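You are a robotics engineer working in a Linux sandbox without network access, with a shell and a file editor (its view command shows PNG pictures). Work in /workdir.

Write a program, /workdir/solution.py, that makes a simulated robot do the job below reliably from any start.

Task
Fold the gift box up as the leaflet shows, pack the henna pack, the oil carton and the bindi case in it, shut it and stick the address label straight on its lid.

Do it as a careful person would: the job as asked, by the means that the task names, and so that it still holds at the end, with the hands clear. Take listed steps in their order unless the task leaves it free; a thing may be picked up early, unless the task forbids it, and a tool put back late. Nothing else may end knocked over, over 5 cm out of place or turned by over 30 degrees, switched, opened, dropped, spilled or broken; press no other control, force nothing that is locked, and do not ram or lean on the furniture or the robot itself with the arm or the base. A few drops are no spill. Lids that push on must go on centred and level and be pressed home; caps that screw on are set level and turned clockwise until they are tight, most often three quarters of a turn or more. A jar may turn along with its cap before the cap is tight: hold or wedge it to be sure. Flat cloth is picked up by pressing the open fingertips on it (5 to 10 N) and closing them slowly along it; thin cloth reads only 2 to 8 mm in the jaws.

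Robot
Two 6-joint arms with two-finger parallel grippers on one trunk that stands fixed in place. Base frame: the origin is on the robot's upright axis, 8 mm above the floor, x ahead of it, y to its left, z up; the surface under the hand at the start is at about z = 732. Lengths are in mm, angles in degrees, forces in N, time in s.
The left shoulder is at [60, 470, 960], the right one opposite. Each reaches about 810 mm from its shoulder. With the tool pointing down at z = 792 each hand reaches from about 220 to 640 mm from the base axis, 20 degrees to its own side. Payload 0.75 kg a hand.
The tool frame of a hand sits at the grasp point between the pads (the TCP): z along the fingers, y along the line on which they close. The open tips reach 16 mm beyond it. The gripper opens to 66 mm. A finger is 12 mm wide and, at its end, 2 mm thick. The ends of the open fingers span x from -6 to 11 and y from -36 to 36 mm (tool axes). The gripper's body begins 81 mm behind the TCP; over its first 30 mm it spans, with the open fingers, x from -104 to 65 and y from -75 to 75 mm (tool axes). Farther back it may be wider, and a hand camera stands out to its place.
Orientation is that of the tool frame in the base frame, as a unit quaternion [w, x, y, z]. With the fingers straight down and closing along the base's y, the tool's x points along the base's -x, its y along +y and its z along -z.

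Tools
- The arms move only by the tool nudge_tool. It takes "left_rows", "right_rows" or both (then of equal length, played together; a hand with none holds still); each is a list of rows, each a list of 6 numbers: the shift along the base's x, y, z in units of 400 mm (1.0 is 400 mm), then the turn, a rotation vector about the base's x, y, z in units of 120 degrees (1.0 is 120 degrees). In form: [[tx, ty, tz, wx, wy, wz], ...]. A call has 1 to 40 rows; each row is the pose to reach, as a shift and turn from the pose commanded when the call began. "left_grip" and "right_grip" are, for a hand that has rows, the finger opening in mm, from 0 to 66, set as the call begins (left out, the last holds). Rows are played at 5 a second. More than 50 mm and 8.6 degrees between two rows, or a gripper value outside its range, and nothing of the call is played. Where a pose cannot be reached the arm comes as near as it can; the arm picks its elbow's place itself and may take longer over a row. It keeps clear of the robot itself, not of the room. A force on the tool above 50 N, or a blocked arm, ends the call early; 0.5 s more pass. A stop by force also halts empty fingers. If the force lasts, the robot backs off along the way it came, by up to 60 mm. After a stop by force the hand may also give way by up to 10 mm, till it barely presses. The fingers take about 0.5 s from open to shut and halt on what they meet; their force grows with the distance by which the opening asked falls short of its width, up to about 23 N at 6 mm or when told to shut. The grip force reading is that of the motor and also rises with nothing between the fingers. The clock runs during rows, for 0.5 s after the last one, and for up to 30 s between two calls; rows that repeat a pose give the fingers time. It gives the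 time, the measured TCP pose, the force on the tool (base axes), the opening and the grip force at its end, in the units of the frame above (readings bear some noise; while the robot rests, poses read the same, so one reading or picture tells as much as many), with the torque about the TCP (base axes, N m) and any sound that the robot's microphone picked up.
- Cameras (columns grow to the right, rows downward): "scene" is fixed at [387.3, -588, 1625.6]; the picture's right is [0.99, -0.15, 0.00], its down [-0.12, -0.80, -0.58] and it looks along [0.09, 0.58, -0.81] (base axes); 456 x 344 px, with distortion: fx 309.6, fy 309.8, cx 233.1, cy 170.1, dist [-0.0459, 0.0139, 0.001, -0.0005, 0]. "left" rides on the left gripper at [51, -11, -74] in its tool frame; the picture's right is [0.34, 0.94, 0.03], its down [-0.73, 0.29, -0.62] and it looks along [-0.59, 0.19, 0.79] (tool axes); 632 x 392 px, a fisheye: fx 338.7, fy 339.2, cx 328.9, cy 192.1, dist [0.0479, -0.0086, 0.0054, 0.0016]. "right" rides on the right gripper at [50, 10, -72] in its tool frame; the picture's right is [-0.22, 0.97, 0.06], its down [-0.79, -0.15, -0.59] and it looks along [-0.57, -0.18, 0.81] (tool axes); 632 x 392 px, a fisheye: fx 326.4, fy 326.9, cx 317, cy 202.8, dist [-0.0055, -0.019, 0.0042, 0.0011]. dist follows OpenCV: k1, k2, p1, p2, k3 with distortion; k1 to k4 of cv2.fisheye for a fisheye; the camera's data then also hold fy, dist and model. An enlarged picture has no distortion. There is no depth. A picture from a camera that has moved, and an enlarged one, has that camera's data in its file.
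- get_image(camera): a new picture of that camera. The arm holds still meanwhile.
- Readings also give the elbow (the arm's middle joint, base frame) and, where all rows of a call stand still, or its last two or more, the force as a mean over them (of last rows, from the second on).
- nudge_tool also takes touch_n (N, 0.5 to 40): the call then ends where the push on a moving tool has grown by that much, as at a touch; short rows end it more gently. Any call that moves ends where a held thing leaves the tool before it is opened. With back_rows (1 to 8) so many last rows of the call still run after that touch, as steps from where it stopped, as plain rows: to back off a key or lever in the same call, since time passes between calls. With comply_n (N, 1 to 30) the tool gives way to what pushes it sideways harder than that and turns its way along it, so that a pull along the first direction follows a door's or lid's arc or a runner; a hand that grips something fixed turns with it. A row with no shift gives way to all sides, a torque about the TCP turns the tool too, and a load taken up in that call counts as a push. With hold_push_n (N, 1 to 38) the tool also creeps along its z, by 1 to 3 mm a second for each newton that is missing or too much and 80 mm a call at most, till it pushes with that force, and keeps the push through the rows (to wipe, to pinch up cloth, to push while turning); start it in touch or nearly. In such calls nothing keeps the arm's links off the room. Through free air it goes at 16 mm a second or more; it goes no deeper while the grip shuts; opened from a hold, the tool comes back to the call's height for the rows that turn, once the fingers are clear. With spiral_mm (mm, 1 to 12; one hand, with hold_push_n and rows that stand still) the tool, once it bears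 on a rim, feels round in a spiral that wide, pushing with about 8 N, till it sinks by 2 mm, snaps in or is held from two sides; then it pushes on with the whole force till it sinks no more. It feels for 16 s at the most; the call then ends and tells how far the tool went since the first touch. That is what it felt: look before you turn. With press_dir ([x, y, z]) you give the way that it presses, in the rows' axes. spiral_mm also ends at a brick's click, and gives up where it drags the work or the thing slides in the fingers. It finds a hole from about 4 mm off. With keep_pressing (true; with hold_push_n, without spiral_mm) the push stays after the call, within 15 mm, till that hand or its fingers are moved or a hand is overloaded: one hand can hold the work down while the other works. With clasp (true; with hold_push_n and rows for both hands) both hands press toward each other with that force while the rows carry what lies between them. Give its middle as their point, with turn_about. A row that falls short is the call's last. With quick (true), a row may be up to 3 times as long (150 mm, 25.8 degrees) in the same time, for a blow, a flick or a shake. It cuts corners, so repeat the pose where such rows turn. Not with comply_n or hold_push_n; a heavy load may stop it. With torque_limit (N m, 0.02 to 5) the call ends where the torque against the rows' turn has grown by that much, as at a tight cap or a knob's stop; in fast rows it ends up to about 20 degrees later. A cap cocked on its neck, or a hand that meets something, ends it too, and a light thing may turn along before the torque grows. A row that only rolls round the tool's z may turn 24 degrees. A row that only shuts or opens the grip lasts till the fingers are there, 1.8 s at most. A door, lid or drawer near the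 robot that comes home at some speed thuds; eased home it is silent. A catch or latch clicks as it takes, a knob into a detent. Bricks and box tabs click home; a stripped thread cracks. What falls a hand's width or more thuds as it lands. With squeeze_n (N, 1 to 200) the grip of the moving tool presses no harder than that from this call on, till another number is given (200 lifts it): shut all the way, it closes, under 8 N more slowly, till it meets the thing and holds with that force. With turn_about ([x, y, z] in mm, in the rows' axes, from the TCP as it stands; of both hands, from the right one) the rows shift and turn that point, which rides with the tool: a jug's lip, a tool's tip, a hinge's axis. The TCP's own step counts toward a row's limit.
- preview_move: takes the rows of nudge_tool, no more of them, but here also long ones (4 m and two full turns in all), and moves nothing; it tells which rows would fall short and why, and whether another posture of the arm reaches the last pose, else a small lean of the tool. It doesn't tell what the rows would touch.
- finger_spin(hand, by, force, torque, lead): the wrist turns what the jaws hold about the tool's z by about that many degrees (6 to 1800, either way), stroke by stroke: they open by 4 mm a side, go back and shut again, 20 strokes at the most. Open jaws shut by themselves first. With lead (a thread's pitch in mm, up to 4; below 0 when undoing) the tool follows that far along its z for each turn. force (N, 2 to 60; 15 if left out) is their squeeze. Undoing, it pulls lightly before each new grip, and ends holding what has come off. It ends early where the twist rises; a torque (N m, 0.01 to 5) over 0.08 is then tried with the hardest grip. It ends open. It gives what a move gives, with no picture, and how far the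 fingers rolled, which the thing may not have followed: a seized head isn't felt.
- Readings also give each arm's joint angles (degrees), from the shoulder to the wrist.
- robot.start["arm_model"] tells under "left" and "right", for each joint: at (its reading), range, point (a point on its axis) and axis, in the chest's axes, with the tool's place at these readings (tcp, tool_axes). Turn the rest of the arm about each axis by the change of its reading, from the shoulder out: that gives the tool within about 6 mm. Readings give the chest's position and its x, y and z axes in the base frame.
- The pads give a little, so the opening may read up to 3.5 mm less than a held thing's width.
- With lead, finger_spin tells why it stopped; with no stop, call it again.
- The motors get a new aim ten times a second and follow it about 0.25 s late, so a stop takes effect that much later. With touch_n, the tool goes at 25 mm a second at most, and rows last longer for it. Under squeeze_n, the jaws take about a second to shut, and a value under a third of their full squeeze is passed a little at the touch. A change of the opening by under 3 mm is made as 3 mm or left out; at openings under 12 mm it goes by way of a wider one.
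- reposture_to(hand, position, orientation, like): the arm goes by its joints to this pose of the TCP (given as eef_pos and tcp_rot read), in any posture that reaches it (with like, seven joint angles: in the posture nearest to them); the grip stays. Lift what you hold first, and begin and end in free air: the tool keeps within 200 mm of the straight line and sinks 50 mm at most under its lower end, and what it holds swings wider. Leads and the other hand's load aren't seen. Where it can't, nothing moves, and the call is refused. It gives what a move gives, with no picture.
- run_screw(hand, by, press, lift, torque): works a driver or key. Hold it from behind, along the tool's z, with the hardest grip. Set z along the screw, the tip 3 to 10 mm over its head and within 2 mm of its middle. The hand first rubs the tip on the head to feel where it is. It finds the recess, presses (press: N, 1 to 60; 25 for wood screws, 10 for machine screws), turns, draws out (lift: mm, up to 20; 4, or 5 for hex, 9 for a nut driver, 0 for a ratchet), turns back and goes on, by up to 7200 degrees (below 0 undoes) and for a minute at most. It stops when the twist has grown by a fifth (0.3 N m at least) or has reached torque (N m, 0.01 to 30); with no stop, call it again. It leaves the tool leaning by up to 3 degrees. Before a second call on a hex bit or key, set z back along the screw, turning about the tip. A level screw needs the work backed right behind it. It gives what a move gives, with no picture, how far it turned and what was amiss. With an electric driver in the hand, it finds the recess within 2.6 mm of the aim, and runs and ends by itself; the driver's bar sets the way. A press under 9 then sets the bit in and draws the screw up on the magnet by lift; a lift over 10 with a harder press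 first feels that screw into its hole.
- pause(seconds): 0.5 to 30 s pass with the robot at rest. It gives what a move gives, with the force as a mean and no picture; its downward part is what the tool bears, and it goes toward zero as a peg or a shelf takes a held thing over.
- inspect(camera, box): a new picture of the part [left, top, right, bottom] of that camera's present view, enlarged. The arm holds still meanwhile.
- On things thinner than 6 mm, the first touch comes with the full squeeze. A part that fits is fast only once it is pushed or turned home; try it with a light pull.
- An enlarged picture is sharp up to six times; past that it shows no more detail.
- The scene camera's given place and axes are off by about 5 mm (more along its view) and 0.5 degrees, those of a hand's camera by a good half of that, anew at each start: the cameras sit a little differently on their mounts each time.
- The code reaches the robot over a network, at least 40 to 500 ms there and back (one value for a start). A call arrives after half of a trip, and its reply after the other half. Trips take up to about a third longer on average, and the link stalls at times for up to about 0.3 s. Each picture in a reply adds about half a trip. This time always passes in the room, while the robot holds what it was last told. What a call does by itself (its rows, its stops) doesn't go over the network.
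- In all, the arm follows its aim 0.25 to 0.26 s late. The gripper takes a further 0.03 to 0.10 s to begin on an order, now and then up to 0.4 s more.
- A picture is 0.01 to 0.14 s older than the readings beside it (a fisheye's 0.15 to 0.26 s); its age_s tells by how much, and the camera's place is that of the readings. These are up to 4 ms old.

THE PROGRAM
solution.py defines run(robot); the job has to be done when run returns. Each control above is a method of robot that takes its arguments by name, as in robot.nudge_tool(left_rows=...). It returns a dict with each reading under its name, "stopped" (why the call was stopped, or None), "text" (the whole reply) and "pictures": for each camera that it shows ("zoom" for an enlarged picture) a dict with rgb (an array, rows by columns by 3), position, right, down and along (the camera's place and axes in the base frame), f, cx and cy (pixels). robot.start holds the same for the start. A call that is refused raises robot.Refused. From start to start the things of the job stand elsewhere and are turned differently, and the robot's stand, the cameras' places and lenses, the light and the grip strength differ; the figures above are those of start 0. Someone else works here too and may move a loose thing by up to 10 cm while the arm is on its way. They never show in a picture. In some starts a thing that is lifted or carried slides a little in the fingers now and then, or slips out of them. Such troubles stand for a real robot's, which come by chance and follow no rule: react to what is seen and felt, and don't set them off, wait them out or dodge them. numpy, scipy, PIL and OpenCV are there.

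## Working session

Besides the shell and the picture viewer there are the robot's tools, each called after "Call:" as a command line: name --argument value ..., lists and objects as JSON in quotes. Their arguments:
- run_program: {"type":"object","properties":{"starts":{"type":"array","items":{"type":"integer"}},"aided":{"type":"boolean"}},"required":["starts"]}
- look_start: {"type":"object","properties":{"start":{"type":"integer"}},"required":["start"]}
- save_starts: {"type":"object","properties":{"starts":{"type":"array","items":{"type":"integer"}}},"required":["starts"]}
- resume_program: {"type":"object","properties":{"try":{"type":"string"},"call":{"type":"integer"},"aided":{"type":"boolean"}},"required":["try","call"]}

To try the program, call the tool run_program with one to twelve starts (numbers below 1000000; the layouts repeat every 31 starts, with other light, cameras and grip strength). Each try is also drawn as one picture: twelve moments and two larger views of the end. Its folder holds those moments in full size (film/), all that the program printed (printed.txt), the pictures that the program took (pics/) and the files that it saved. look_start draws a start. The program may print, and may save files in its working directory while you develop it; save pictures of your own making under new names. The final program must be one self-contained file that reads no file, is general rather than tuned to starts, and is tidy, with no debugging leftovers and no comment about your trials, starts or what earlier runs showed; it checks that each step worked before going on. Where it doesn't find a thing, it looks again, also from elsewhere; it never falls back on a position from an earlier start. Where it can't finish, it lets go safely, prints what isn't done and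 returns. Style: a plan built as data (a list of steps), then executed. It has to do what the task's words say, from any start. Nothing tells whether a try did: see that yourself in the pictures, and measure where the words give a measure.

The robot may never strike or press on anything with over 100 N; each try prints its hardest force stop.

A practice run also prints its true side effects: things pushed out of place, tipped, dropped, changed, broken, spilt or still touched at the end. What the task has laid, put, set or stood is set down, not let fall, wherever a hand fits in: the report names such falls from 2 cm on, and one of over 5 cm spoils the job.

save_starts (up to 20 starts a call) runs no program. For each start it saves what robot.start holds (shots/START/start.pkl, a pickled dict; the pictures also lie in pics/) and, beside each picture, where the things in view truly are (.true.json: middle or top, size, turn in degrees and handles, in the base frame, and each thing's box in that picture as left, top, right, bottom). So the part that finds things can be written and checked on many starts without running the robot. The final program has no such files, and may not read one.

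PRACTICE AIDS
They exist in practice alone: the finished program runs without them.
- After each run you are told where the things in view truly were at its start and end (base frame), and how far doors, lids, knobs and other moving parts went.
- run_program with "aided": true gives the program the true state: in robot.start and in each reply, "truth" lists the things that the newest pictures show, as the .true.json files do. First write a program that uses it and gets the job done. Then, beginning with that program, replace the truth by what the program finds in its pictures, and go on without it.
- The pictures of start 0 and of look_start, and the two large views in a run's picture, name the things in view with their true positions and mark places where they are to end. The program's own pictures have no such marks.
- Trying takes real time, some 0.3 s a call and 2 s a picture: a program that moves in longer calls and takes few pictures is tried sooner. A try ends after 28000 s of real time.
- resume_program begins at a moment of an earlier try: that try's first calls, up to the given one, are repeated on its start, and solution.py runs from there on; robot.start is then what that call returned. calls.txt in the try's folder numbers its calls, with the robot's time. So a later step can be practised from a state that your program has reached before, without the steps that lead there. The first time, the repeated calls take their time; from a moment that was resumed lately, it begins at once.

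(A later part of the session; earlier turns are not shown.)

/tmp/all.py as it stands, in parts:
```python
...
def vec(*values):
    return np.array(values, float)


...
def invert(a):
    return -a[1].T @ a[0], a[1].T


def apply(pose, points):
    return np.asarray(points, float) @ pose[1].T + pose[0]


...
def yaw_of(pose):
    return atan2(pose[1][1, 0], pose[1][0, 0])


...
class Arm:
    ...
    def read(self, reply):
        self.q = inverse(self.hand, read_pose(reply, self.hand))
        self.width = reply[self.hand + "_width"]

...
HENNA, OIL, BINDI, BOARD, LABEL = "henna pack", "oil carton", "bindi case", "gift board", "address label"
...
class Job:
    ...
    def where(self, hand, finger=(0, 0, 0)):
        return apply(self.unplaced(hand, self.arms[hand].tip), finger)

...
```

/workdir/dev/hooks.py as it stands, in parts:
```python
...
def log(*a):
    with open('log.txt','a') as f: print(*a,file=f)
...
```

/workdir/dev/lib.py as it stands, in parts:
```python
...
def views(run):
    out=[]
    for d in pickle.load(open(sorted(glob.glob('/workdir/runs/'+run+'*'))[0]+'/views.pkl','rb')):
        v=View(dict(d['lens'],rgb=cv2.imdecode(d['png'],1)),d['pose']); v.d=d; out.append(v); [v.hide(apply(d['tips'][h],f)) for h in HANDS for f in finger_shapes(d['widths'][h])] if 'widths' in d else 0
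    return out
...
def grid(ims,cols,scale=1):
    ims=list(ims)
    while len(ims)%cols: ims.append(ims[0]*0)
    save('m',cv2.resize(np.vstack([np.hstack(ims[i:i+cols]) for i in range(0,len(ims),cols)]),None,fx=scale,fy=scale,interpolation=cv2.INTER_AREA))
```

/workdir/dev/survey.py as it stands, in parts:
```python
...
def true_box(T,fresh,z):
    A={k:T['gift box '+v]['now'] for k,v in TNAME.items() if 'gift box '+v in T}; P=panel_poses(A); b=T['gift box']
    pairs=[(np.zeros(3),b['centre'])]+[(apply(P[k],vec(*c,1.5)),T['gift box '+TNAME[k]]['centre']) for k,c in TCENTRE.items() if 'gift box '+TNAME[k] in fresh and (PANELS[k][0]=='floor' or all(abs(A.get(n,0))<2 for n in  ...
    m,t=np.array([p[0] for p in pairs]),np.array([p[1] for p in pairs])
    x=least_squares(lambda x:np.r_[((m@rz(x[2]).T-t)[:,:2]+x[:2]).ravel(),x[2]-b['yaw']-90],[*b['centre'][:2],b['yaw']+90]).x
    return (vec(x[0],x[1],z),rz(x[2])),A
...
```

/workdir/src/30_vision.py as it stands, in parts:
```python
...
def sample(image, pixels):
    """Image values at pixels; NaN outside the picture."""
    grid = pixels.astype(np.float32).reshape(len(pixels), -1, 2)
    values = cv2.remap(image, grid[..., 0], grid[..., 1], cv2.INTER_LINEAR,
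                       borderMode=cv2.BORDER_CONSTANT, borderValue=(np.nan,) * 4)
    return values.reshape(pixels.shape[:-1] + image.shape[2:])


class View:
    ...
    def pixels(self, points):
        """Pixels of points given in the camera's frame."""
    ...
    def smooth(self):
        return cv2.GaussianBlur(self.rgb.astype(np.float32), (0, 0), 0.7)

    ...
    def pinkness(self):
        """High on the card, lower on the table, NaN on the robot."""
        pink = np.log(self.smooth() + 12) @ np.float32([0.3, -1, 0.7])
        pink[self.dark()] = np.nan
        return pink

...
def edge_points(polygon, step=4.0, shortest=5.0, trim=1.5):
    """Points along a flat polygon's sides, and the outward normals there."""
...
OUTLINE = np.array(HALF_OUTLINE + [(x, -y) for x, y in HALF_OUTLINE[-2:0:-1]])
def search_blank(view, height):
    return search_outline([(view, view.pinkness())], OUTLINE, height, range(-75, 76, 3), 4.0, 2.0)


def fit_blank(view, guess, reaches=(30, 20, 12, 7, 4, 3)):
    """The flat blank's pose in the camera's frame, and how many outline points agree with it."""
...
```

```bash
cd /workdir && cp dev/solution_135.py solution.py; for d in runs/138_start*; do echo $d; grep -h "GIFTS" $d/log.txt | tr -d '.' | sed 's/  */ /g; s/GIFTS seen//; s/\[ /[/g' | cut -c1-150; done
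```

```text
runs/138_start138
  end 46 back 19 oil x[-5 20] y[-46 27] t0 hen x[20 50] y[-61 64] t0 bin x[-47 4] y[18 59] t32 [387 417] -12
  end 64 back 20 oil x[-6 20] y[-64 9] t0 hen x[20 51] y[-61 64] t0 bin x[-50 11] y[3 58] t29 [3997 317] -17
  end 64 back 19 oil x[-6 20] y[-64 9] t0 hen x[20 51] y[-61 64] t0 bin x[-50 11] y[3 58] t29 [3997 317] -17
runs/138_start154
  end 69 back 11 oil x[-15 12] y[-68 6] t0 hen x[19 50] y[-59 66] t0 bin x[-37 16] y[20 62] t0 [376 13] 05
  end 73 back 17 oil x[-6 21] y[-73 1] t0 hen x[19 50] y[-58 67] t0 bin x[-36 16] y[21 62] t0 [3763 17] 03
  end 73 back 18 oil x[-6 21] y[-73 1] t0 hen x[19 50] y[-58 67] t0 bin x[-36 16] y[21 62] t0 [3763 17] 03
runs/138_start158
  end 66 back 12 oil x[-14 10] y[-66 3] t0 hen x[16 51] y[-60 66] t0 bin x[-36 16] y[18 60] t0 [3853 -87] -22
  end 77 back 9 oil x[-17 8] y[-78 -8] t0 hen x[16 50] y[-60 66] t0 bin x[-35 17] y[19 61] t0 [385 -93] -20
  end 64 back 8 oil x[-18 7] y[-64 5] t0 hen x[17 51] y[-60 66] t0 bin x[-36 16] y[19 62] t0 [383 -97] -27
runs/138_start159
  end 68 back 13 oil x[-15 12] y[-68 7] t0 hen x[18 48] y[-61 64] t0 bin x[-30 17] y[22 59] t0 [3657 23] 10
  end 70 back 12 oil x[-16 11] y[-71 4] t0 hen x[18 50] y[-61 64] t0 bin x[-31 17] y[22 60] t0 [3643 -67] 22
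  end 69 back 11 oil x[-16 11] y[-71 4] t0 hen x[18 50] y[-61 64] t0 bin x[-31 17] y[22 60] t0 [3643 -67] 22
runs/138_start160
  end 67 back 12 oil x[-16 10] y[-67 5] t0 hen x[19 49] y[-57 68] t0 bin x[-32 18] y[20 60] t0 [3773 03] 10
  end 68 back 11 oil x[-16 10] y[-67 5] t0 hen x[18 50] y[-58 67] t0 bin x[-32 18] y[20 60] t0 [376 -107] 14
  end 67 back 11 oil x[-16 10] y[-67 5] t0 hen x[18 50] y[-58 67] t0 bin x[-32 18] y[20 60] t0 [376 -107] 14
runs/138_start161
runs/138_start162
  end 70 back 11 oil x[-14 11] y[-70 2] t0 hen x[17 49] y[-63 62] t0 bin x[-34 18] y[18 60] t0 [390 19] 59
  end 77 back 9 oil x[-18 8] y[-78 -6] t0 hen x[17 50] y[-63 63] t0 bin x[-35 18] y[18 60] t0 [3897 19 ] 56
  end 68 back 10 oil x[-17 9] y[-69 3] t0 hen x[16 50] y[-63 63] t0 bin x[-35 18] y[18 60] t0 [389 19] 52
runs/138_start163
  end 62 back 7 oil x[-17 6] y[-61 4] t0 hen x[13 48] y[-64 62] t0 bin x[-32 17] y[20 61] t0 [3767 27 ] 74
  end 76 back 6 oil x[-16 6] y[-75 -10] t0 hen x[16 49] y[-63 63] t0 bin x[-32 18] y[20 61] t0 [373 22] 66
  end 65 back 5 oil x[-17 5] y[-65 0] t0 hen x[16 50] y[-63 63] t0 bin x[-31 19] y[19 60] t0 [369 21] 59
runs/138_start164
  end 63 back 8 oil x[-15 8] y[-63 2] t0 hen x[16 48] y[-65 61] t0 bin x[-35 16] y[21 63] t0 [375 03] 07
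  end 77 back 4 oil x[-19 5] y[-77 -11] t0 hen x[17 48] y[-64 61] t0 bin x[-35 17] y[20 62] t0 [3723 03] 03
  end 67 back 5 oil x[-19 4] y[-67 -2] t0 hen x[18 50] y[-64 62] t0 bin x[-35 18] y[20 63] t0 [368 -07] -07
runs/138_start165
  end 70 back 12 oil x[-14 10] y[-70 4] t0 hen x[18 50] y[-66 59] t0 bin x[-32 18] y[20 60] t0 [371 -13] 00
  end 77 back 9 oil x[-19 7] y[-77 -2] t0 hen x[17 49] y[-67 58] t0 bin x[-32 18] y[21 61] t0 [371 -17] 00
  end 66 back 10 oil x[-18 8] y[-66 8] t0 hen x[17 48] y[-66 59] t0 bin x[-32 19] y[20 60] t0 [3703 -23] -03
runs/138_start166
  end 67 back 8 oil x[-16 9] y[-67 3] t0 hen x[19 49] y[-63 62] t0 bin x[-34 19] y[18 61] t0 [373 -07] -07
  end 78 back 4 oil x[-20 4] y[-79 -8] t0 hen x[18 50] y[-63 62] t0 bin x[-33 20] y[18 61] t0 [370 -17] -12
  end 67 back 1 oil x[-22 2] y[-67 3] t0 hen x[19 51] y[-62 64] t0 bin x[-33 20] y[19 62] t0 [3653 -27] -22
runs/138_start167
  end 70 back 12 oil x[-16 11] y[-70 7] t0 hen x[18 49] y[-65 61] t0 bin x[-30 17] y[22 61] t0 [3687 17] 03
  end 78 back 11 oil x[-17 9] y[-77 -1] t0 hen x[18 50] y[-65 60] t0 bin x[-30 18] y[23 61] t0 [368 13] 00
  end 78 back 12 oil x[-18 9] y[-78 -1] t0 hen x[18 51] y[-65 61] t0 bin x[-29 18] y[23 61] t0 [3707 113] -03
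  end 78 back 11 oil x[-18 9] y[-78 -1] t0 hen x[18 51] y[-65 61] t0 bin x[-29 18] y[23 61] t0 [3707 113] -03
  end 76 back 11 oil x[-18 9] y[-76 0] t0 hen x[17 50] y[-64 61] t0 bin x[-29 18] y[22 60] t0 [3697 227] -03
```

```bash
cd /workdir && for n in 163 166; do echo == $n; awk '/^#### 21/{f=1} /^#### 22/{f=0} f' runs/138_start$n/log.txt | grep '^#[0-9]' | cut -d'|' -f1; done; for n in 163 138; do echo == $n bindi;  awk '/^#### 20/{f=1} /^#### 21/{f=0} f' runs/138_start$n/log.txt | awk '/hover/{f=1} /survey/{f=0} f' | grep -E '^#[0-9]|hover' | cut -d'|' -f1; done; echo == 138 oil; awk '/^#### 19/{f=1} /^#### 20/{f=0} f' runs/138_start138/log.txt | awk '/found/{f=1} /survey/{f=0} f' | grep -E '^#[0-9]|hover|found' | cut -c1-120
```

```text
== 163
#520 R [-14 -28 50] e[-1.3 -3.9 -3.7] F[-3 -4 1] w34 
#521 R [-8 -28 16] e[2.1 0.7 2.3] F[-4 -6 2] w34 
#522 R [-8 -28 16] e[1.8 1.5 1.8] F[-5 -5 2] w23 
#523 R [-8 -45 16] e[-0.6 1.2 1.9] F[4 7 -1] w23 
#524 R [-8 -45 16] e[-0.4 0.5 1.8] F[3 4 -1] w35 
#525 R [-14 -45 50] e[0.3 -0.8 -0.8] F[5 5 -2] w35 
#526 R [-30 -185 100] e[0.3 -0.6 0.6] F[3 4 -1] w35 
#535 R [-15 -42 50] e[-3.1 -3 -3.2] F[-3 -3 2] w34 
#536 R [-9 -42 16] e[2.2 -0.2 1.9] F[-3 -4 4] w34 
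#537 R [-9 -42 16] e[4.1 0.2 1.1] F[-1 -1 1] w23 
#538 R [-9 -30 16] e[1 -0 1.2] F[-4 -7 1] w23 
#539 R [-9 -30 16] e[1.2 0.2 1.3] F[-1 -2 2] w35 
#540 R [-15 -30 50] e[0.4 -1 -0.3] F[5 6 -2] w35 
#541 R [-30 -185 100] e[0.7 -0 1.2] F[3 4 -1] w35 
== 166
#514 R [-13 -33 50] e[-2.7 -5.3 -5.7] F[-3 -5 2] w34 
#515 R [-7 -33 16] e[2.7 -0.2 1.7] F[-4 -5 2] w34 
#516 R [-7 -33 16] e[3 0.3 -0.1] F[-2 -3 3] w22 
#517 R [-7 -45 16] e[-0.7 0.3 -0.3] F[4 6 -2] w22 
#518 R [-7 -45 16] e[0.3 0.3 0.8] F[1 2 0] w35 
#519 R [-13 -45 50] e[0.4 -1.1 -1.3] F[4 7 -2] w35 
#520 R [-30 -185 100] e[0.8 1 0.3] F[2 4 -2] w35 
#529 R [-17 -44 50] e[-1.9 -2.2 -1.8] F[-1 -0 2] w34 
#530 R [-11 -44 16] e[5.9 -0.9 2.8] F[-2 -5 5] w33 
#531 R [-11 -44 16] e[5.6 0.6 0.3] F[0 -0 2] w21 
#532 R [-11 -30 16] e[2 -1.5 0.5] F[-4 -7 3] w21 
#533 R [-11 -30 16] e[3.1 -1.6 1.3] F[1 -0 1] w35 
#534 R [-17 -30 50] e[0.4 -1.2 -0.7] F[4 6 -1] w35 
#535 R [-30 -185 100] e[0.5 -0.5 0.3] F[2 5 -1] w35 
== 163 bindi
  hover [-0.12  0.24 -0.  ] 0.5625
#492 L [219 329 43] e[-0.6 0.5 -0.8] F[1 -1 2] w55 
#493 L [219 329 13] e[-0.4 -0.4 -0.1] F[1 -1 2] w55 
#494 L [219 329 13] e[-0.6 0.7 -0.6] F[-2 0 2] w35 
#495 L [219 329 93] e[-1.1 -1.2 -1.2] F[-1 -0 -4] w35 
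#496 L [-30 185 101] e[0 -0.4 -0.2] F[4 -2 -2] w35 
#498 L [-30 185 100] e[-0.1 -0 -0.1] F[2 -1 1] w35 
#499 L [-12 35 49] e[-1.1 -0.4 1.3] F[0 -1 2] w35 
#500 L [-7 39 14] e[-1.2 -0.1 0.3] F[-5 6 1] w35 
#501 L [-7 39 14] e[-0.2 -0.5 0.4] F[-2 2 2] w44 
#502 L [-12 35 49] e[0.1 0.9 -1.7] F[-0 0 -4] w44 
#503 L [-30 185 100] e[-0.2 -0.5 -0.1] F[2 -4 -2] w44 
== 138 bindi
  hover [-1.24  0.2   0.  ] 0.8953488372093024
#515 L [56 319 43] e[-1.3 -0.5 -2.2] F[0 -1 1] w60 
#516 L [56 319 13] e[-2.3 -0.5 -2 ] F[1 -1 2] w60 
#517 L [56 319 13] e[-3.4 0.5 -3.3] F[2 -0 4] w40 
#518 L [56 319 93] e[-1.7 -0.9 0.5] F[-1 -0 -3] w40 
#519 L [-30 185 100] e[-0.3 1 -0.7] F[2 -3 -2] w40 
#521 L [-30 185 100] e[-0.3 1 -0.9] F[4 -3 -3] w40 
#522 L [-12 35 49] e[-1.6 -1 -1.5] F[1 -1 2] w40 
#523 L [-7 39 14] e[-3.2 -7.2 10 ] F[-7 7 14] w40 
#524 L [-30 185 100] e[-1.2 -0.4 -0.5] F[2 -4 -2] w40 
#525 L [56 319 93] e[0.1 -0.7 -0.8] F[-5 1 1] w40 
#526 L [56 319 15] e[-1.2 1.4 -2 ] F[1 -0 0] w40 
#527 L [55 320 16] e[-0.7 0.5 -2.5] F[-4 0 2] w36 
#528 L [55 320 17] e[-0.6 0.5 -3.1] F[0 -0 -3] w60 
#529 L [60 316 57] e[0.2 0.3 -1.1] F[-1 -0 -2] w60 
#530 R [-18 -272 153] e[-1.4 0.2 0.6] F[4 2 -1] w66 
#531 R [-18 -272 154] e[-1.5 0.2 0.3] F[4 2 -2] w66 
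#532 R [-25 -291 190] e[-1.6 0.7 0.8] F[1 1 -2] w66 
  hover [-0.58  0.32 -0.  ] 0.9135802469135802
#556 L [57 318 43] e[-1.3 -0.1 -1.1] F[1 0 1] w58 
#557 L [57 318 13] e[-0.5 1.2 -3.3] F[1 0 2] w58 
#558 L [57 318 13] e[-1.3 3.2 -4.4] F[-0 -1 4] w37 
#559 L [57 318 93] e[1.6 1.6 -0.8] F[-0 -0 -4] w37 
#560 L [-30 185 100] e[-0.3 0.3 -1.1] F[2 -3 -2] w37 
#562 L [-30 185 100] e[-0.2 0.4 -1.1] F[4 -4 -2] w37 
#563 L [-12 35 49] e[-0.6 0.2 -0.7] F[0 -2 2] w37 
#564 L [-7 39 14] e[-0.8 -1.1 -0.3] F[-4 5 3] w37 
#565 L [-7 39 14] e[-0.2 0 -0.9] F[-4 6 1] w43 
#566 L [-12 35 49] e[0.1 0.5 -2.7] F[0 0 -3] w43 
#567 L [-30 185 100] e[-0.8 -1.8 -2.2] F[2 -4 -1] w43 
== 138 oil
  found oil carton err [ 1.4 -0.3 -0.5] -0.1 [-1.7 -1.9 -0.1]
#469 L [-9 389 90] e[0 -0.3 -0 ] F[4 -2 -2] w66 |  
#470 L [-9 389 53] e[-2.2 0.2 -2 ] F[1 -0 2] w66 |  
  hover [ 0.36 -0.14  0.  ] 0.3424657534246575
#472 L [-9 389 43] e[-2 -0.3 -2.3] F[1 -2 2] w44 |  
#473 L [-9 389 13] e[-2 0.8 -2.1] F[-0 -0 2] w44 |  
#474 L [-9 389 13] e[-4.7 1 -3.2] F[-1 0 3] w25 |  
#475 L [-9 389 93] e[0.2 -0.6 -0.5] F[-0 1 -5] w25 |  
#476 L [-30 185 100] e[-0 -0.2 -1.8] F[-2 3 0] w25 |  
#478 L [-30 185 100] e[0.3 -0.6 -1.6] F[-3 3 0] w25 |  
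#479 L [-10 -32 49] e[-1.9 3.6 -4.5] F[-3 4 1] w25 |  
#480 L [-3 -32 14] e[-1.7 0.2 -1.3] F[-5 7 2] w25 | box[382,43,751] t1 
#481 L [-3 -32 14] e[-1.2 0.3 -1.2] F[-3 6 1] w37 | box[379,43,750] t0 B=89 lid=-4 
#482 L [-10 -32 49] e[-0.6 1.2 -3.9] F[3 -8 -2] w37 | lid=-2 
#483 L [-30 185 100] e[-0.1 -0.8 -1.4] F[3 -4 -2] w37 |  
```

```bash
cd /workdir; cat > /tmp/t.py <<'E'
exec(open('/workdir/dev/lib.py').read())
for n,name in((163,BINDI),(138,OIL)):
    V=pickle.load(open(f'runs/138_start{n}/views.pkl','rb')); last=None
    for v in V:
        t=v['truth'].get(name)
        if t and t!=last and 440<v['call']<530: last=t; print(n,v['call'],{k:x for k,x in t.items() if k!='name'},apply(invert(v['box']),vec(*t['centre'])).round())
E
python3 /tmp/t.py; grep -h "found bindi" runs/138_start163/log.txt; cat dev/grips.py | head -30
```

```text
163 443 {'centre': [554.0, 380.0, 765.0], 'size': [49.0, 40.0, 15.0], 'yaw': 37.0, 'tilt': 0, 'foot_top_z': [757.0, 772.0]} [208. 338.  14.]
163 497 {'centre': [324.0, 207.0, 855.0], 'size': [49.0, 40.0, 15.0], 'yaw': 7.0, 'tilt': 7, 'foot_top_z': [844.0, 865.0]} [-38. 190. 104.]
163 507 {'centre': [364.0, 66.0, 760.0], 'size': [49.0, 40.0, 15.0], 'yaw': 8.0, 'tilt': 0, 'foot_top_z': [752.0, 767.0]} [-13.  46.   9.]
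138 444 {'centre': [354.0, 431.0, 768.0], 'size': [73.0, 25.0, 22.0], 'yaw': -33.0, 'tilt': 0, 'foot_top_z': [757.0, 779.0]} [ -6. 392.  17.]
138 471 {'centre': [329.0, 447.0, 768.0], 'size': [73.0, 25.0, 22.0], 'yaw': -33.0, 'tilt': 0, 'foot_top_z': [757.0, 779.0]} [-31. 409.  17.]
138 477 {'centre': [341.0, 252.0, 857.0], 'size': [73.0, 25.0, 22.0], 'yaw': -88.0, 'tilt': 15, 'foot_top_z': [842.0, 871.0]} [-29. 214. 106.]
138 487 {'centre': [378.0, 38.0, 763.0], 'size': [73.0, 25.0, 22.0], 'yaw': -87.0, 'tilt': 0, 'foot_top_z': [752.0, 773.0]} [-3. -2. 12.]
  found bindi case err [-0.4  2.7  2.6] 0.3 [-1.5 -6.3  5.1]
import glob,pickle,numpy as np,sys,re
for d in sorted(glob.glob('runs/'+sys.argv[1]+'*')):
    R=pickle.load(open(d+'/rec.pkl','rb'))
    cp={int(m[0]):int(m[1]) for m in re.findall(r'checkpoint s(\d+) call (\d+)',open(d+'/log.txt').read())}
    T={}; s='%-12s max %.0f'%(d[5:],max(r['o']['left_gripper_force'] for r in R))
    for r in R: T.update({t['name']:t for t in r['o'].get('truth') or []})
    for k,n in ((17,'henna pack'),(18,'oil carton'),(19,'bindi case')):
        if k not in cp: continue
        rs=[r for r in R if cp[k]<r['call']<cp.get(k+1,9999) and r['o']['left_gripper_force']>3][:3]
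        s+=' | %.0f: '%sorted(T[n]['size'])[1]+' '.join('%.1f/%.1f'%(r['o']['left_width'],r['o']['left_gripper_force']) for r in rs)
    print(s)
```

```bash
cd /workdir; cat > /tmp/t.py <<'E'
import glob,pickle,numpy as np,sys,re
out={}
for d in sorted(sum((glob.glob('runs/%s_start*'%r) for r in('095','101','109','118','138')),[])):
    R=pickle.load(open(d+'/rec.pkl','rb')); L=open(d+'/log.txt').read()
    cp=[(int(m[0]),m[1]) for m in re.findall(r'checkpoint s\d+ call (\d+).*\n#### \d+ (.*)',L)]
    T={}
    for r in R: T.update({t['name']:t for t in r['o'].get('truth') or []})
    for (c,t),(c2,_) in zip(cp,cp[1:]):
        if not t.startswith('pack the'): continue
        n=t[9:]; w=sorted(T[n]['size'][:2])[0]
        for a,r,b in zip(R,R[1:],R[2:]):
            if c<r['call']<c2 and r['o']['left_gripper_force']>2 and a['o']['left_width']-r['o']['left_width']>8:
                out.setdefault(n,[]).append((round(w-r['o']['left_width'],1),r['o']['left_gripper_force'],round(a['o']['left_width']-w),d[5:8]+'/'+d[14:]))
for n,v in out.items():
    v.sort(reverse=True); a=np.array([x[:3] for x in v]); print(n,len(v),np.percentile(a,[10,50,90],0).T.round(1).tolist()); print('  ',v[:7]); print('  ',sorted(v,key=lambda x:-x[1])[:4])
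E
python3 /tmp/t.py; grep -h -A12 "" runs/086*/log.txt | grep -v '^#' | head -30 | cut -c1-200
```

```text
henna pack 43 [[0.1, 0.4, 0.6], [2.7, 3.8, 5.1], [17.2, 20.0, 21.0]]
   [(30.0, 12.5, -16, '138/159'), (30.0, 5.7, 0, '095/69'), (0.8, 4.1, 20, '138/166'), (0.7, 4.4, 20, '138/163'), (0.6, 5.1, 18, '138/159'), (0.6, 5.0, 17, '138/160'), (0.6, 4.8, 19, '095/67')]
   [(30.0, 12.5, -16, '138/159'), (30.0, 5.7, 0, '095/69'), (0.3, 5.6, 20, '095/76'), (0.5, 5.4, 20, '095/39')]
oil carton 40 [[0.0, 0.4, 0.8], [2.9, 4.0, 5.1], [16.0, 19.0, 21.0]]
   [(1.0, 4.8, 18, '138/154'), (1.0, 4.0, 18, '138/162'), (0.9, 4.1, 19, '095/66'), (0.9, 4.0, 19, '118/128'), (0.8, 4.7, 18, '109/52'), (0.8, 4.2, 16, '101/27'), (0.7, 5.0, 19, '095/74')]
   [(0.6, 5.8, 20, '109/54'), (0.6, 5.6, 19, '109/51'), (0.4, 5.3, 20, '138/163'), (0.3, 5.1, 19, '109/55')]
bindi case 40 [[0.0, 0.6, 2.1], [3.1, 4.1, 5.2], [18.8, 20.0, 22.0]]
   [(42.0, 25.9, -20, '101/20'), (7.6, 3.5, 2, '101/20'), (5.0, 3.2, 15, '138/163'), (4.3, 4.1, 17, '138/138'), (1.8, 3.8, 21, '138/166'), (1.0, 4.3, 19, '138/138'), (1.0, 2.9, 20, '095/70')]
   [(42.0, 25.9, -20, '101/20'), (0.6, 6.1, 20, '101/20'), (0.2, 5.4, 22, '109/29'), (0.6, 5.2, 20, '118/117')]
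  match bindi case [0.95 0.5  0.27 0.37] [400.98 224.49 765.13] [51.96 41.87 14.14]
  hover [ 0.07 -0.14 -0.  ] 1.0
RESULT bindi case [52.0, 42.0, 15.0] along 0
RESULT sq 2 t 3.5 w 41.5 f 1.4 -> w 41.4 f 1.8 lifted 31 tilt 1 []
RESULT sq 3 t 3.6 w 40.8 f 4.2 -> w 40.8 f 4.4 lifted 33 tilt 1 []
RESULT sq 4 t 3.6 w 40.9 f 4.2 -> w 40.8 f 4.4 lifted 31 tilt 1 []
RESULT sq 5 t 3.7 w 40.8 f 3.3 -> w 40.8 f 4.1 lifted 31 tilt 1 []
RESULT sq 6 t 3.7 w 40.7 f 4.5 -> w 40.7 f 4.4 lifted 31 tilt 1 []
RESULT sq 7 t 3.6 w 40.5 f 5.9 -> w 40.5 f 5.5 lifted 31 tilt 1 []
RESULT sq 8 t 4.3 w 40.1 f 6.7 -> w 39.9 f 6.2 lifted 32 tilt 1 []
RESULT sq 9 t 3.6 w 37.8 f 7.6 -> w 37.3 f 7.7 lifted 33 tilt 1 ['heard: crack']
  match oil carton [0.97 0.7  0.81 0.54] [489.65 243.87 767.62] [72.13 25.48 19.12]
  hover [-0.36 -0.19  0.  ] 0.8591549295774648
RESULT oil carton [73.0, 25.0, 22.0] along 0
RESULT sq 2 t 3.6 w 24.8 f 2.0 -> w 24.8 f 1.5 lifted 29 tilt 0 []
RESULT sq 3 t 4.2 w 24.4 f 3.8 -> w 24.4 f 3.8 lifted 30 tilt 1 []
RESULT sq 4 t 3.6 w 24.4 f 3.7 -> w 24.4 f 4.1 lifted 27 tilt 1 []
RESULT sq 5 t 3.8 w 24.4 f 3.9 -> w 24.4 f 4.2 lifted 33 tilt 1 []
RESULT sq 6 t 3.6 w 24.4 f 3.5 -> w 24.4 f 3.6 lifted 29 tilt 1 []
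RESULT sq 7 t 3.7 w 24.1 f 6.4 -> w 24.1 f 6.3 lifted 30 tilt 1 []
RESULT sq 8 t 4.1 w 24.1 f 6.7 -> w 24.1 f 6.5 lifted 30 tilt 1 []
RESULT sq 9 t 3.6 w 23.8 f 8.1 -> w 23.8 f 8.2 lifted 28 tilt 1 []
RESULT sq 11 t 3.7 w 22.6 f 10.3 -> w 22.4 f 9.3 lifted 31 tilt 1 []
RESULT sq 13 t 3.0 w 21.2 f 11.8 -> w 21.2 f 11.7 lifted 30 tilt 1 []
RESULT sq 16 t 3.2 w 20.1 f 12.1 -> w 20.1 f 12.4 lifted 29 tilt 0 ['heard: crack']
  match henna pack [0.7  0.56 0.25 0.39] [554.58 293.84 766.64] [118.89  25.55  17.16]
  hover [-1.17  0.07  0.  ] 0.5416666666666666
RESULT henna pack [125.0, 30.0, 17.0] along 0
RESULT sq 2 t 3.4 w 29.4 f 3.4 -> w 29.4 f 2.7 lifted 29 tilt 0 []
RESULT sq 3 t 3.4 w 29.3 f 3.8 -> w 29.3 f 3.7 lifted 31 tilt 1 []
```

```bash
cd /workdir && grep "crack" runs/{09,1}*/log.txt | cut -c1-170; cat > /tmp/t.py <<'E'
import pickle
for n,cs in((163,range(491,497)),(138,range(556,560))):
    for r in pickle.load(open(f'runs/138_start{n}/rec.pkl','rb')):
        if r['call'] in cs: o=r['o']; print(n,r['call'],o['clock'],o['left_width'],o['left_gripper_force'])
E
python3 /tmp/t.py; grep -h "match bindi" runs/138_start163/log.txt
```

```text
runs/138_start138/log.txt:#527 L [55 320 16] e[-0.7 0.5 -2.5] F[-4 0 2] w36 |  ['heard: crack']
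runs/138_start163/log.txt:#494 L [219 329 13] e[-0.6 0.7 -0.6] F[-2 0 2] w35 |  ['heard: crack']
runs/138_start166/log.txt:#516 R [-7 -33 16] e[3 0.3 -0.1] F[-2 -3 3] w22 |  ['heard: crack']
163 492 988.0 55.0 0.0
163 493 989.4 55.0 0.0
163 494 993.1 35.0 3.2
163 495 994.5 35.0 3.0
163 496 998.5 35.0 3.2
138 556 1356.9 58.0 0.1
138 557 1358.6 58.0 0.0
138 558 1362.4 36.7 4.1
138 559 1364.2 36.7 3.1
  match bindi case [ 0.79  0.69  0.69  0.27  0.43 -0.52 -0.62 -0.43] [47.11 38.88 20.42]
  match bindi case [ 0.78  0.61  0.42  0.59  0.42  0.07 -0.38 -0.48] [47.45 33.74 20.15]
```

```bash
cd /workdir
cat src/40_calibrate.py | sed -n 1,75p; grep -n "def search_blank" -B1 -A42 src/35_model.py src/30_vision.py src/37_track.py | cut -d- -f3- | head -70; python3 mont.py /tmp/a.png 3 420 0 $(ls runs/138_start161/pics/*.png | head -9)
```

```text
# ---------------------------------------------------------------- calibration

NOMINAL_TABLE = 740.0
# Bearing from the shoulder, lean along it, lean across it, roll, and the camera's distance from the blank.
CALIBRATION_VIEWS = [(0, 0, 0, -50, 300), (0, -30, 0, -70, 230), (0, -35, -25, -30, 210), (0, 5, -20, -20, 230),
                     (0, 10, 0, 15, 200), (0, -30, 0, 0, 200), (0, -25, 25, 35, 230), (0, -5, 25, -20, 200),
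                     (0, -20, 15, -95, 220), (0, -15, -15, -120, 240)]


def viewpoint(rig, hand, target, rotation, distance):
    """The fingertip pose from which the hand's camera sees a point, clear of the fingers."""
    position, axes = rig.mounts[hand]
    ray = unit(axes @ vec(0, -0.2, 1))
    return target - rotation @ (position + distance * ray), rotation


def find_blank(rig):
    """Look for the flat blank from above, with either hand and from several places."""
    for hand, x, y in (("right", 310, -80), ("left", 310, 120), ("right", 360, -200), ("left", 380, 60)):
        rig.move({hand: [(vec(x, y, 1020), ry(10) @ DOWN)], OTHER[hand]: [rest_pose(OTHER[hand])]}, 160)
        view = rig.look(hand)
        seen, agreeing = fit_blank(view, search_blank(view, NOMINAL_TABLE))
        if agreeing > 110:
            position = compose(view.pose, seen)
            return position[0], rz(yaw_of(position))
    raise Failed("the flat box is nowhere to be seen")


def rest_pose(hand):
    return vec(330, 380 * SIDE[hand], 1000), rz(-20 * SIDE[hand]) @ DOWN


def survey_blank(rig, hand, blank):
    """See the blank from many postures: a list of (joint angles, the blank's pose in the camera)."""
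    arm, s, shots = rig.arms[hand], -SIDE[hand], []
    target = apply(blank, vec(55, 0, 0))
    bearing = atan2(*(target - shoulder(hand))[1::-1])
    for swing, lean, tilt, roll, distance in CALIBRATION_VIEWS:
        for extra in range(0, 40, 5):
            rotation = rz(bearing + s * swing) @ ry(lean - extra) @ rx(s * tilt) @ rz(s * roll) @ DOWN
            position, _ = viewpoint(rig, hand, target, rotation, distance)
            position[2] = max(position[2], blank[0][2] + 110)
            position[0] += max(0, 260 - (position - 215 * rotation[:, 2])[0], 260 - position[0])
            if arm.joints_for((position, rotation))[2] > 45:
                break
        rig.move({hand: [(position, rotation)]}, 150, dwell=1)
        arm.remember()
        view = rig.look(hand)
        seen, agreeing = fit_blank(view, blank)
        if agreeing < 100:
            seen, agreeing = fit_blank(view, search_blank(view, blank[0][2]))
        if agreeing >= 90:
            shots.append((arm.q, seen))
    rig.move({hand: [rest_pose(hand)]}, 160)
    arm.remember()
    return shots


def solve_calibration(rig, shots, blank):
    """Fit both arms' joint errors, their cameras' mounts and the blank's pose to the shots."""
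    spread = np.r_[0.7, 0.7, 0.8, 1.5, 2.0, 2.5, 0.001, 0.05, 0.15, 0.3, 0.3, 0.001, [1.5] * 3, [3.0] * 3, [0.3] * 3]
    usual = np.zeros(21)
    usual[8] = 0.15
    mounts = rig.given_mounts
    marks = np.array([[-60, 110, 0], [-60, -110, 0], [180, 0, 0]], float)

    def adopt(x):
        for hand, own in zip(HANDS, x[4:].reshape(2, -1) * spread + usual):
            arm = rig.arms[hand]
            arm.offset, arm.flex, arm.shift = own[:6], own[6:12], own[12:15]
            rig.mounts[hand] = mounts[hand][0] + own[15:18], matrix_of(own[18:]) @ mounts[hand][1]
        return blank[0] + x[:3], rz(x[3]) @ blank[1]


src/30_vision.py:163:def search_blank(view, height):
    return search_outline([(view, view.pinkness())], OUTLINE, height, range(-75, 76, 3), 4.0, 2.0)


def fit_blank(view, guess, reaches=(30, 20, 12, 7, 4, 3)):
    """The flat blank's pose in the camera's frame, and how many outline points agree with it."""
    pink = view.pinkness()
    points, normals = edge_points(OUTLINE)
    points[:, 2] = CARD
    pose = compose(invert(view.pose), guess)
    for reach in reaches:
        seen = apply(pose, points)
        pixels = view.pixels(seen)
        along = unit(view.pixels(apply(pose, points + 0.5 * np.cross(UP, normals))) - pixels)
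        out = np.c_[-along[:, 1], along[:, 0]]
        shift, strength = steepest_drop(pink, pixels, out, reach)
        if np.sum(strength > 0) < 30:
            return pose, 0
        use = strength > 0.4 * np.percentile(strength[strength > 0], 70)
        target, out, seen = (pixels + out * shift[:, None])[use], out[use], seen[use]
        centre = seen.mean(0)

        def nudge(x):
            return centre + x[3:] - matrix_of(x[:3]) @ centre, matrix_of(x[:3])

        fit = least_squares(lambda x: np.sum((view.pixels(apply(nudge(x), seen)) - target) * out, 1),
                            np.zeros(6), loss="cauchy", f_scale=max(0.4, reach / 8), max_nfev=20)
        pose = compose(nudge(fit.x), pose)
    return pose, int(np.sum(np.abs(fit.fun) < 0.8))
```

View /tmp/a.png

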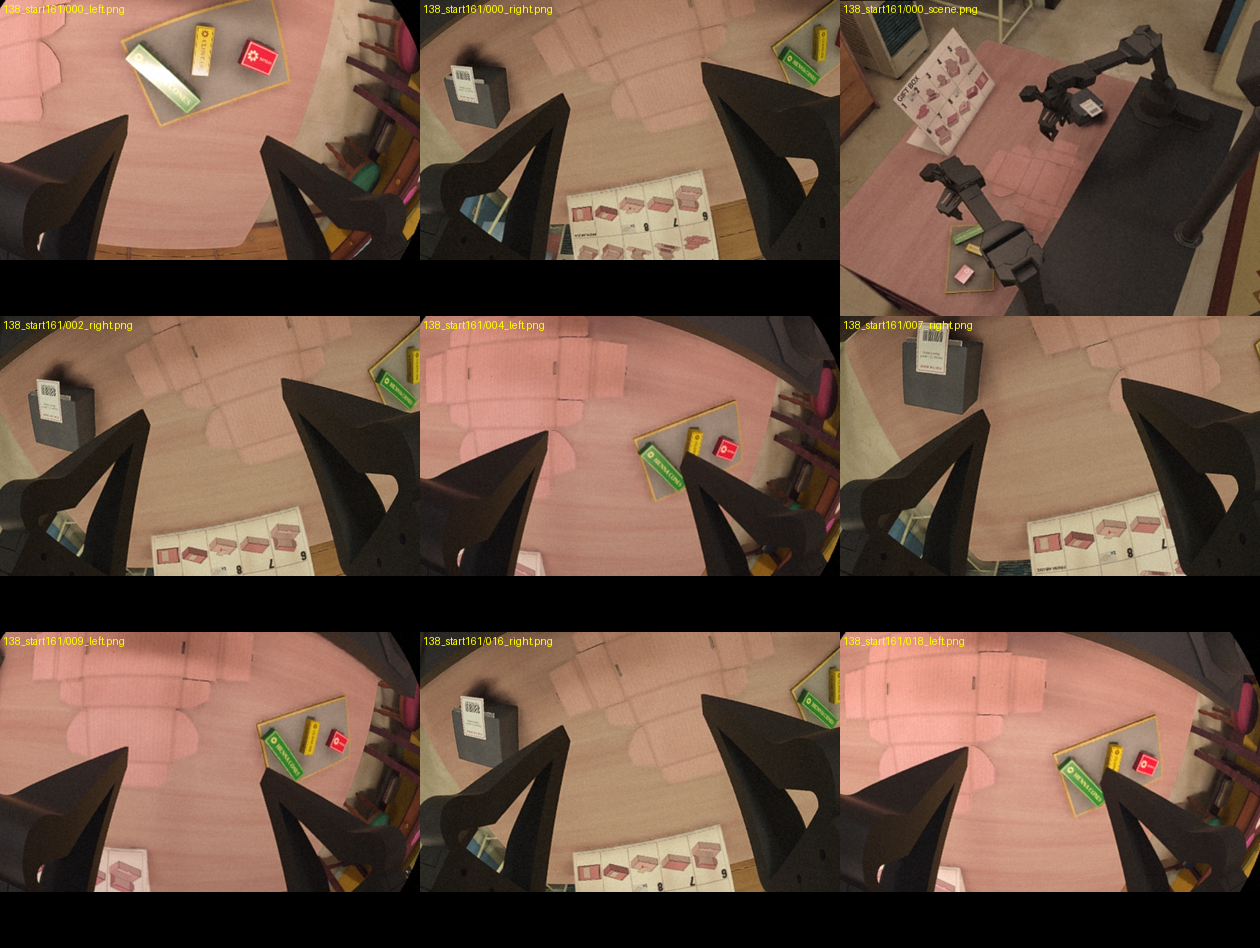

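```bash
cd /workdir; sed -n 1,162p src/30_vision.py | sed -n '/def smooth/,$p'; cat > /tmp/t.py <<'E'
exec(open('/workdir/dev/lib.py').read())
vs=views('138_start161'); ims=[]
for v in vs[:4]:
    tb,_=true_box(v.d['truth'],v.d['fresh'],734.5); g=search_blank(v,740); s,a=fit_blank(v,g); s2,a2=fit_blank(v,tb)
    L=np.log(v.smooth()+12); P,N=edge_points(OUTLINE); 
    d=np.array([sample(np.where(v.fingers,np.nan,L[...,k]).astype(np.float32),v.pixels(apply(s if a>a2 else s2,P-5*N)))-sample(L[...,k].astype(np.float32),v.pixels(apply(s if a>a2 else s2,P+5*N))) for k in range(3)])
    print(g[0]-tb[0],round(yaw_of(g)-yaw_of(tb)),a,a2,np.nanmedian(d,1)*100)
    p=v.pinkness(); m=np.nanmedian(p); ims.append(np.clip(np.nan_to_num(p-m)*1200+110,0,255).astype(np.uint8))
grid(ims[:2],2)
E
python3 /tmp/t.py
```

```text
    def smooth(self):
        return cv2.GaussianBlur(self.rgb.astype(np.float32), (0, 0), 0.7)

    def dark(self, redness=None):
        """Where the robot's own black parts fill the picture. An image of the redness tells them from card in the shade."""
        value = self.smooth().max(-1)
        dark = value < 0.42 * np.percentile(value, 75)
        if redness is not None and dark.any():
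            dark &= redness < np.percentile(redness[dark], 25) + 0.2
        return ndi.binary_dilation(ndi.binary_opening(dark, iterations=2), iterations=3)

    def pinkness(self):
        """High on the card, lower on the table, NaN on the robot."""
        pink = np.log(self.smooth() + 12) @ np.float32([0.3, -1, 0.7])
        pink[self.dark()] = np.nan
        return pink

    def tint(self):
        """Red and blue against green, on a log scale; NaN on the robot."""
        tint = np.log(self.smooth() + 12) @ np.float32([[1, 0], [-1, -1], [0, 1]])
        tint[self.dark(tint[..., 0])] = np.nan
        return tint

    def slopes(self):
        return np.dstack([ndi.gaussian_filter(self.tint, (0.9, 0.9, 0), order, truncate=2.3) for order in ((0, 1, 0), (1, 0, 0))])

    def rims(self, points, outward, tangents):
        """Pixels of points on edges, and the unit vectors across these edges, outward."""
        pixels = self.project(points)
        across = unit(self.project(points + tangents) - pixels) @ np.array([[0, 1], [-1, 0]])
        return pixels, across * np.sign(np.sum(across * (self.project(points + outward) - pixels), -1, keepdims=True))

    def fading(self, pixels, across, offsets):
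        """How steeply the card's pink fades outward, at offsets from each pixel."""
        slopes = sample(self.slopes, pixels[:, None] + across[:, None] * offsets[:, None])
        drop = -slopes[..., :2] * across[:, None, :1] - slopes[..., 2:] * across[:, None, 1:]
        return np.linalg.norm(np.maximum(drop, 0), axis=-1)


def edge_points(polygon, step=4.0, shortest=5.0, trim=1.5):
    """Points along a flat polygon's sides, and the outward normals there."""
    polygon = np.asarray(polygon, float)
    following = np.roll(polygon, -1, 0)
    winding = np.sign(np.sum(polygon[:, 0] * following[:, 1] - polygon[:, 1] * following[:, 0]))
    points, normals = [], []
    for a, b in zip(polygon, following):
        length = np.linalg.norm(b - a)
        if length >= shortest:
            along, count = (b - a) / length, max(1, int((length - 2 * trim) / step))
            for s in trim + (np.arange(count) + 0.5) / count * (length - 2 * trim):
                points.append([*(a + along * s), 0])
                normals.append([winding * along[1], -winding * along[0], 0])
    return np.array(points), np.array(normals)


def strongest(response, offsets, reach):
    """For each row, the offset of the highest response, nearer ones preferred, and its height."""
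    best = np.clip((response * np.exp(-0.5 * (offsets / reach) ** 2)).argmax(1), 1, len(offsets) - 2)
    before, peak, after = (response[np.arange(len(best)), best + d] for d in (-1, 0, 1))
    fine = np.clip(0.5 * (before - after) / (before - 2 * peak + after - 1e-9), -1, 1)
    return offsets[best] + fine * (offsets[1] - offsets[0]), peak


def steepest_drop(image, pixels, outward, reach):
    """For each pixel, how far outward of it the image drops most steeply, and how steeply."""
    offsets = np.arange(-reach - 3, reach + 3.01, 0.5)
    profiles = sample(image, pixels[:, None] + outward[:, None] * offsets[:, None])
    drop = -ndi.gaussian_filter1d(profiles, 1.6 if reach < 10 else 3, axis=1, order=1, truncate=2.5)
    return strongest(np.nan_to_num(drop)[:, 5:-5], offsets[5:-5], reach)


def search_outline(shades, outline, height, yaws, cell, blur, near=(400, 0), radius=650):
    """Rough pose of a level outline inside which images are higher than around it; `shades` holds (view, image)."""
    points, normals = edge_points(outline, cell)
    half = int(np.linalg.norm(points, axis=1).max() / cell) + 2
    offsets = cell * np.arange(-(radius // cell) - half, radius // cell + half + 1)
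    ground = np.stack(np.meshgrid(near[0] + offsets, near[1] + offsets, height, indexing="ij"), -1)[:, :, 0]
    total, found = 0, []
    for view, image in shades:
        seen = sample(image, view.project(ground))
        slopes = np.nan_to_num(np.dstack([ndi.gaussian_filter(seen, 0.7, order, truncate=2) for order in ((1, 0), (0, 1))]))
        total = total + slopes / (np.linalg.norm(slopes, axis=-1, keepdims=True) + 0.02)
    total = cv2.GaussianBlur(total.astype(np.float32), (0, 0), blur)
    for yaw in yaws:
        template = np.zeros((2 * half + 1, 2 * half + 1, 2), np.float32)
        cells = np.round((points @ rz(yaw).T)[:, :2] / cell).astype(int) + half
        np.add.at(template, tuple(cells.T), -(normals @ rz(yaw).T)[:, :2])
        _, score, _, (j, i) = cv2.minMaxLoc(cv2.matchTemplate(total, template, cv2.TM_CCORR))
        found.append((score, i + half, j + half, yaw))
    _, i, j, yaw = max(found)
    return ground[i, j], rz(yaw)


# ---------------------------------------------------------------- the flat blank

CARD = 3.0
HALF_OUTLINE = [
    (-93.8, 0), (-94.6, 3.8), (-96.7, 7.1), (-100, 9.2), (-103.7, 10), (-103.7, 85), (-101.6, 85), (-100, 106.7),
    (-85.9, 131.4), (-58.3, 131.4), (-54.3, 127.4), (-52.3, 127.4), (-52.3, 141.4), (-48.4, 141.4), (-45.4, 197.5),
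    (-8, 197.5), (-7, 200.2), (7, 200.2), (8, 197.5), (45.4, 197.5), (48.4, 141.4), (52.3, 141.4), (52.3, 127.4),
    (54.3, 127.4), (58.3, 131.4), (85.9, 131.4), (100, 106.7), (101.6, 85), (103.5, 85), (103.5, 77), (105.8, 77),
    (108.8, 88.5), (118, 100), (133, 111.8), (148.5, 120), (181.5, 120), (196.1, 77), (203, 77), (203, 72), (229, 72),
    (236.5, 70), (242.8, 65.3), (247.2, 59), (249.2, 51.7), (249.2, 0)]
OUTLINE = np.array(HALF_OUTLINE + [(x, -y) for x, y in HALF_OUTLINE[-2:0:-1]])


[ 602.82 -101.69    5.5 ] -22 61 165 [ 9.49  6.13 10.52]
[-81.31 350.33   5.5 ] 56 40 189 [11.27  8.71 12.02]
[ 570.77 -173.73    5.5 ] -19 51 116 [10.53  7.92 10.81]
[238.69 470.33   5.5 ] -82 44 177 [10.69  7.27 11.07]
```

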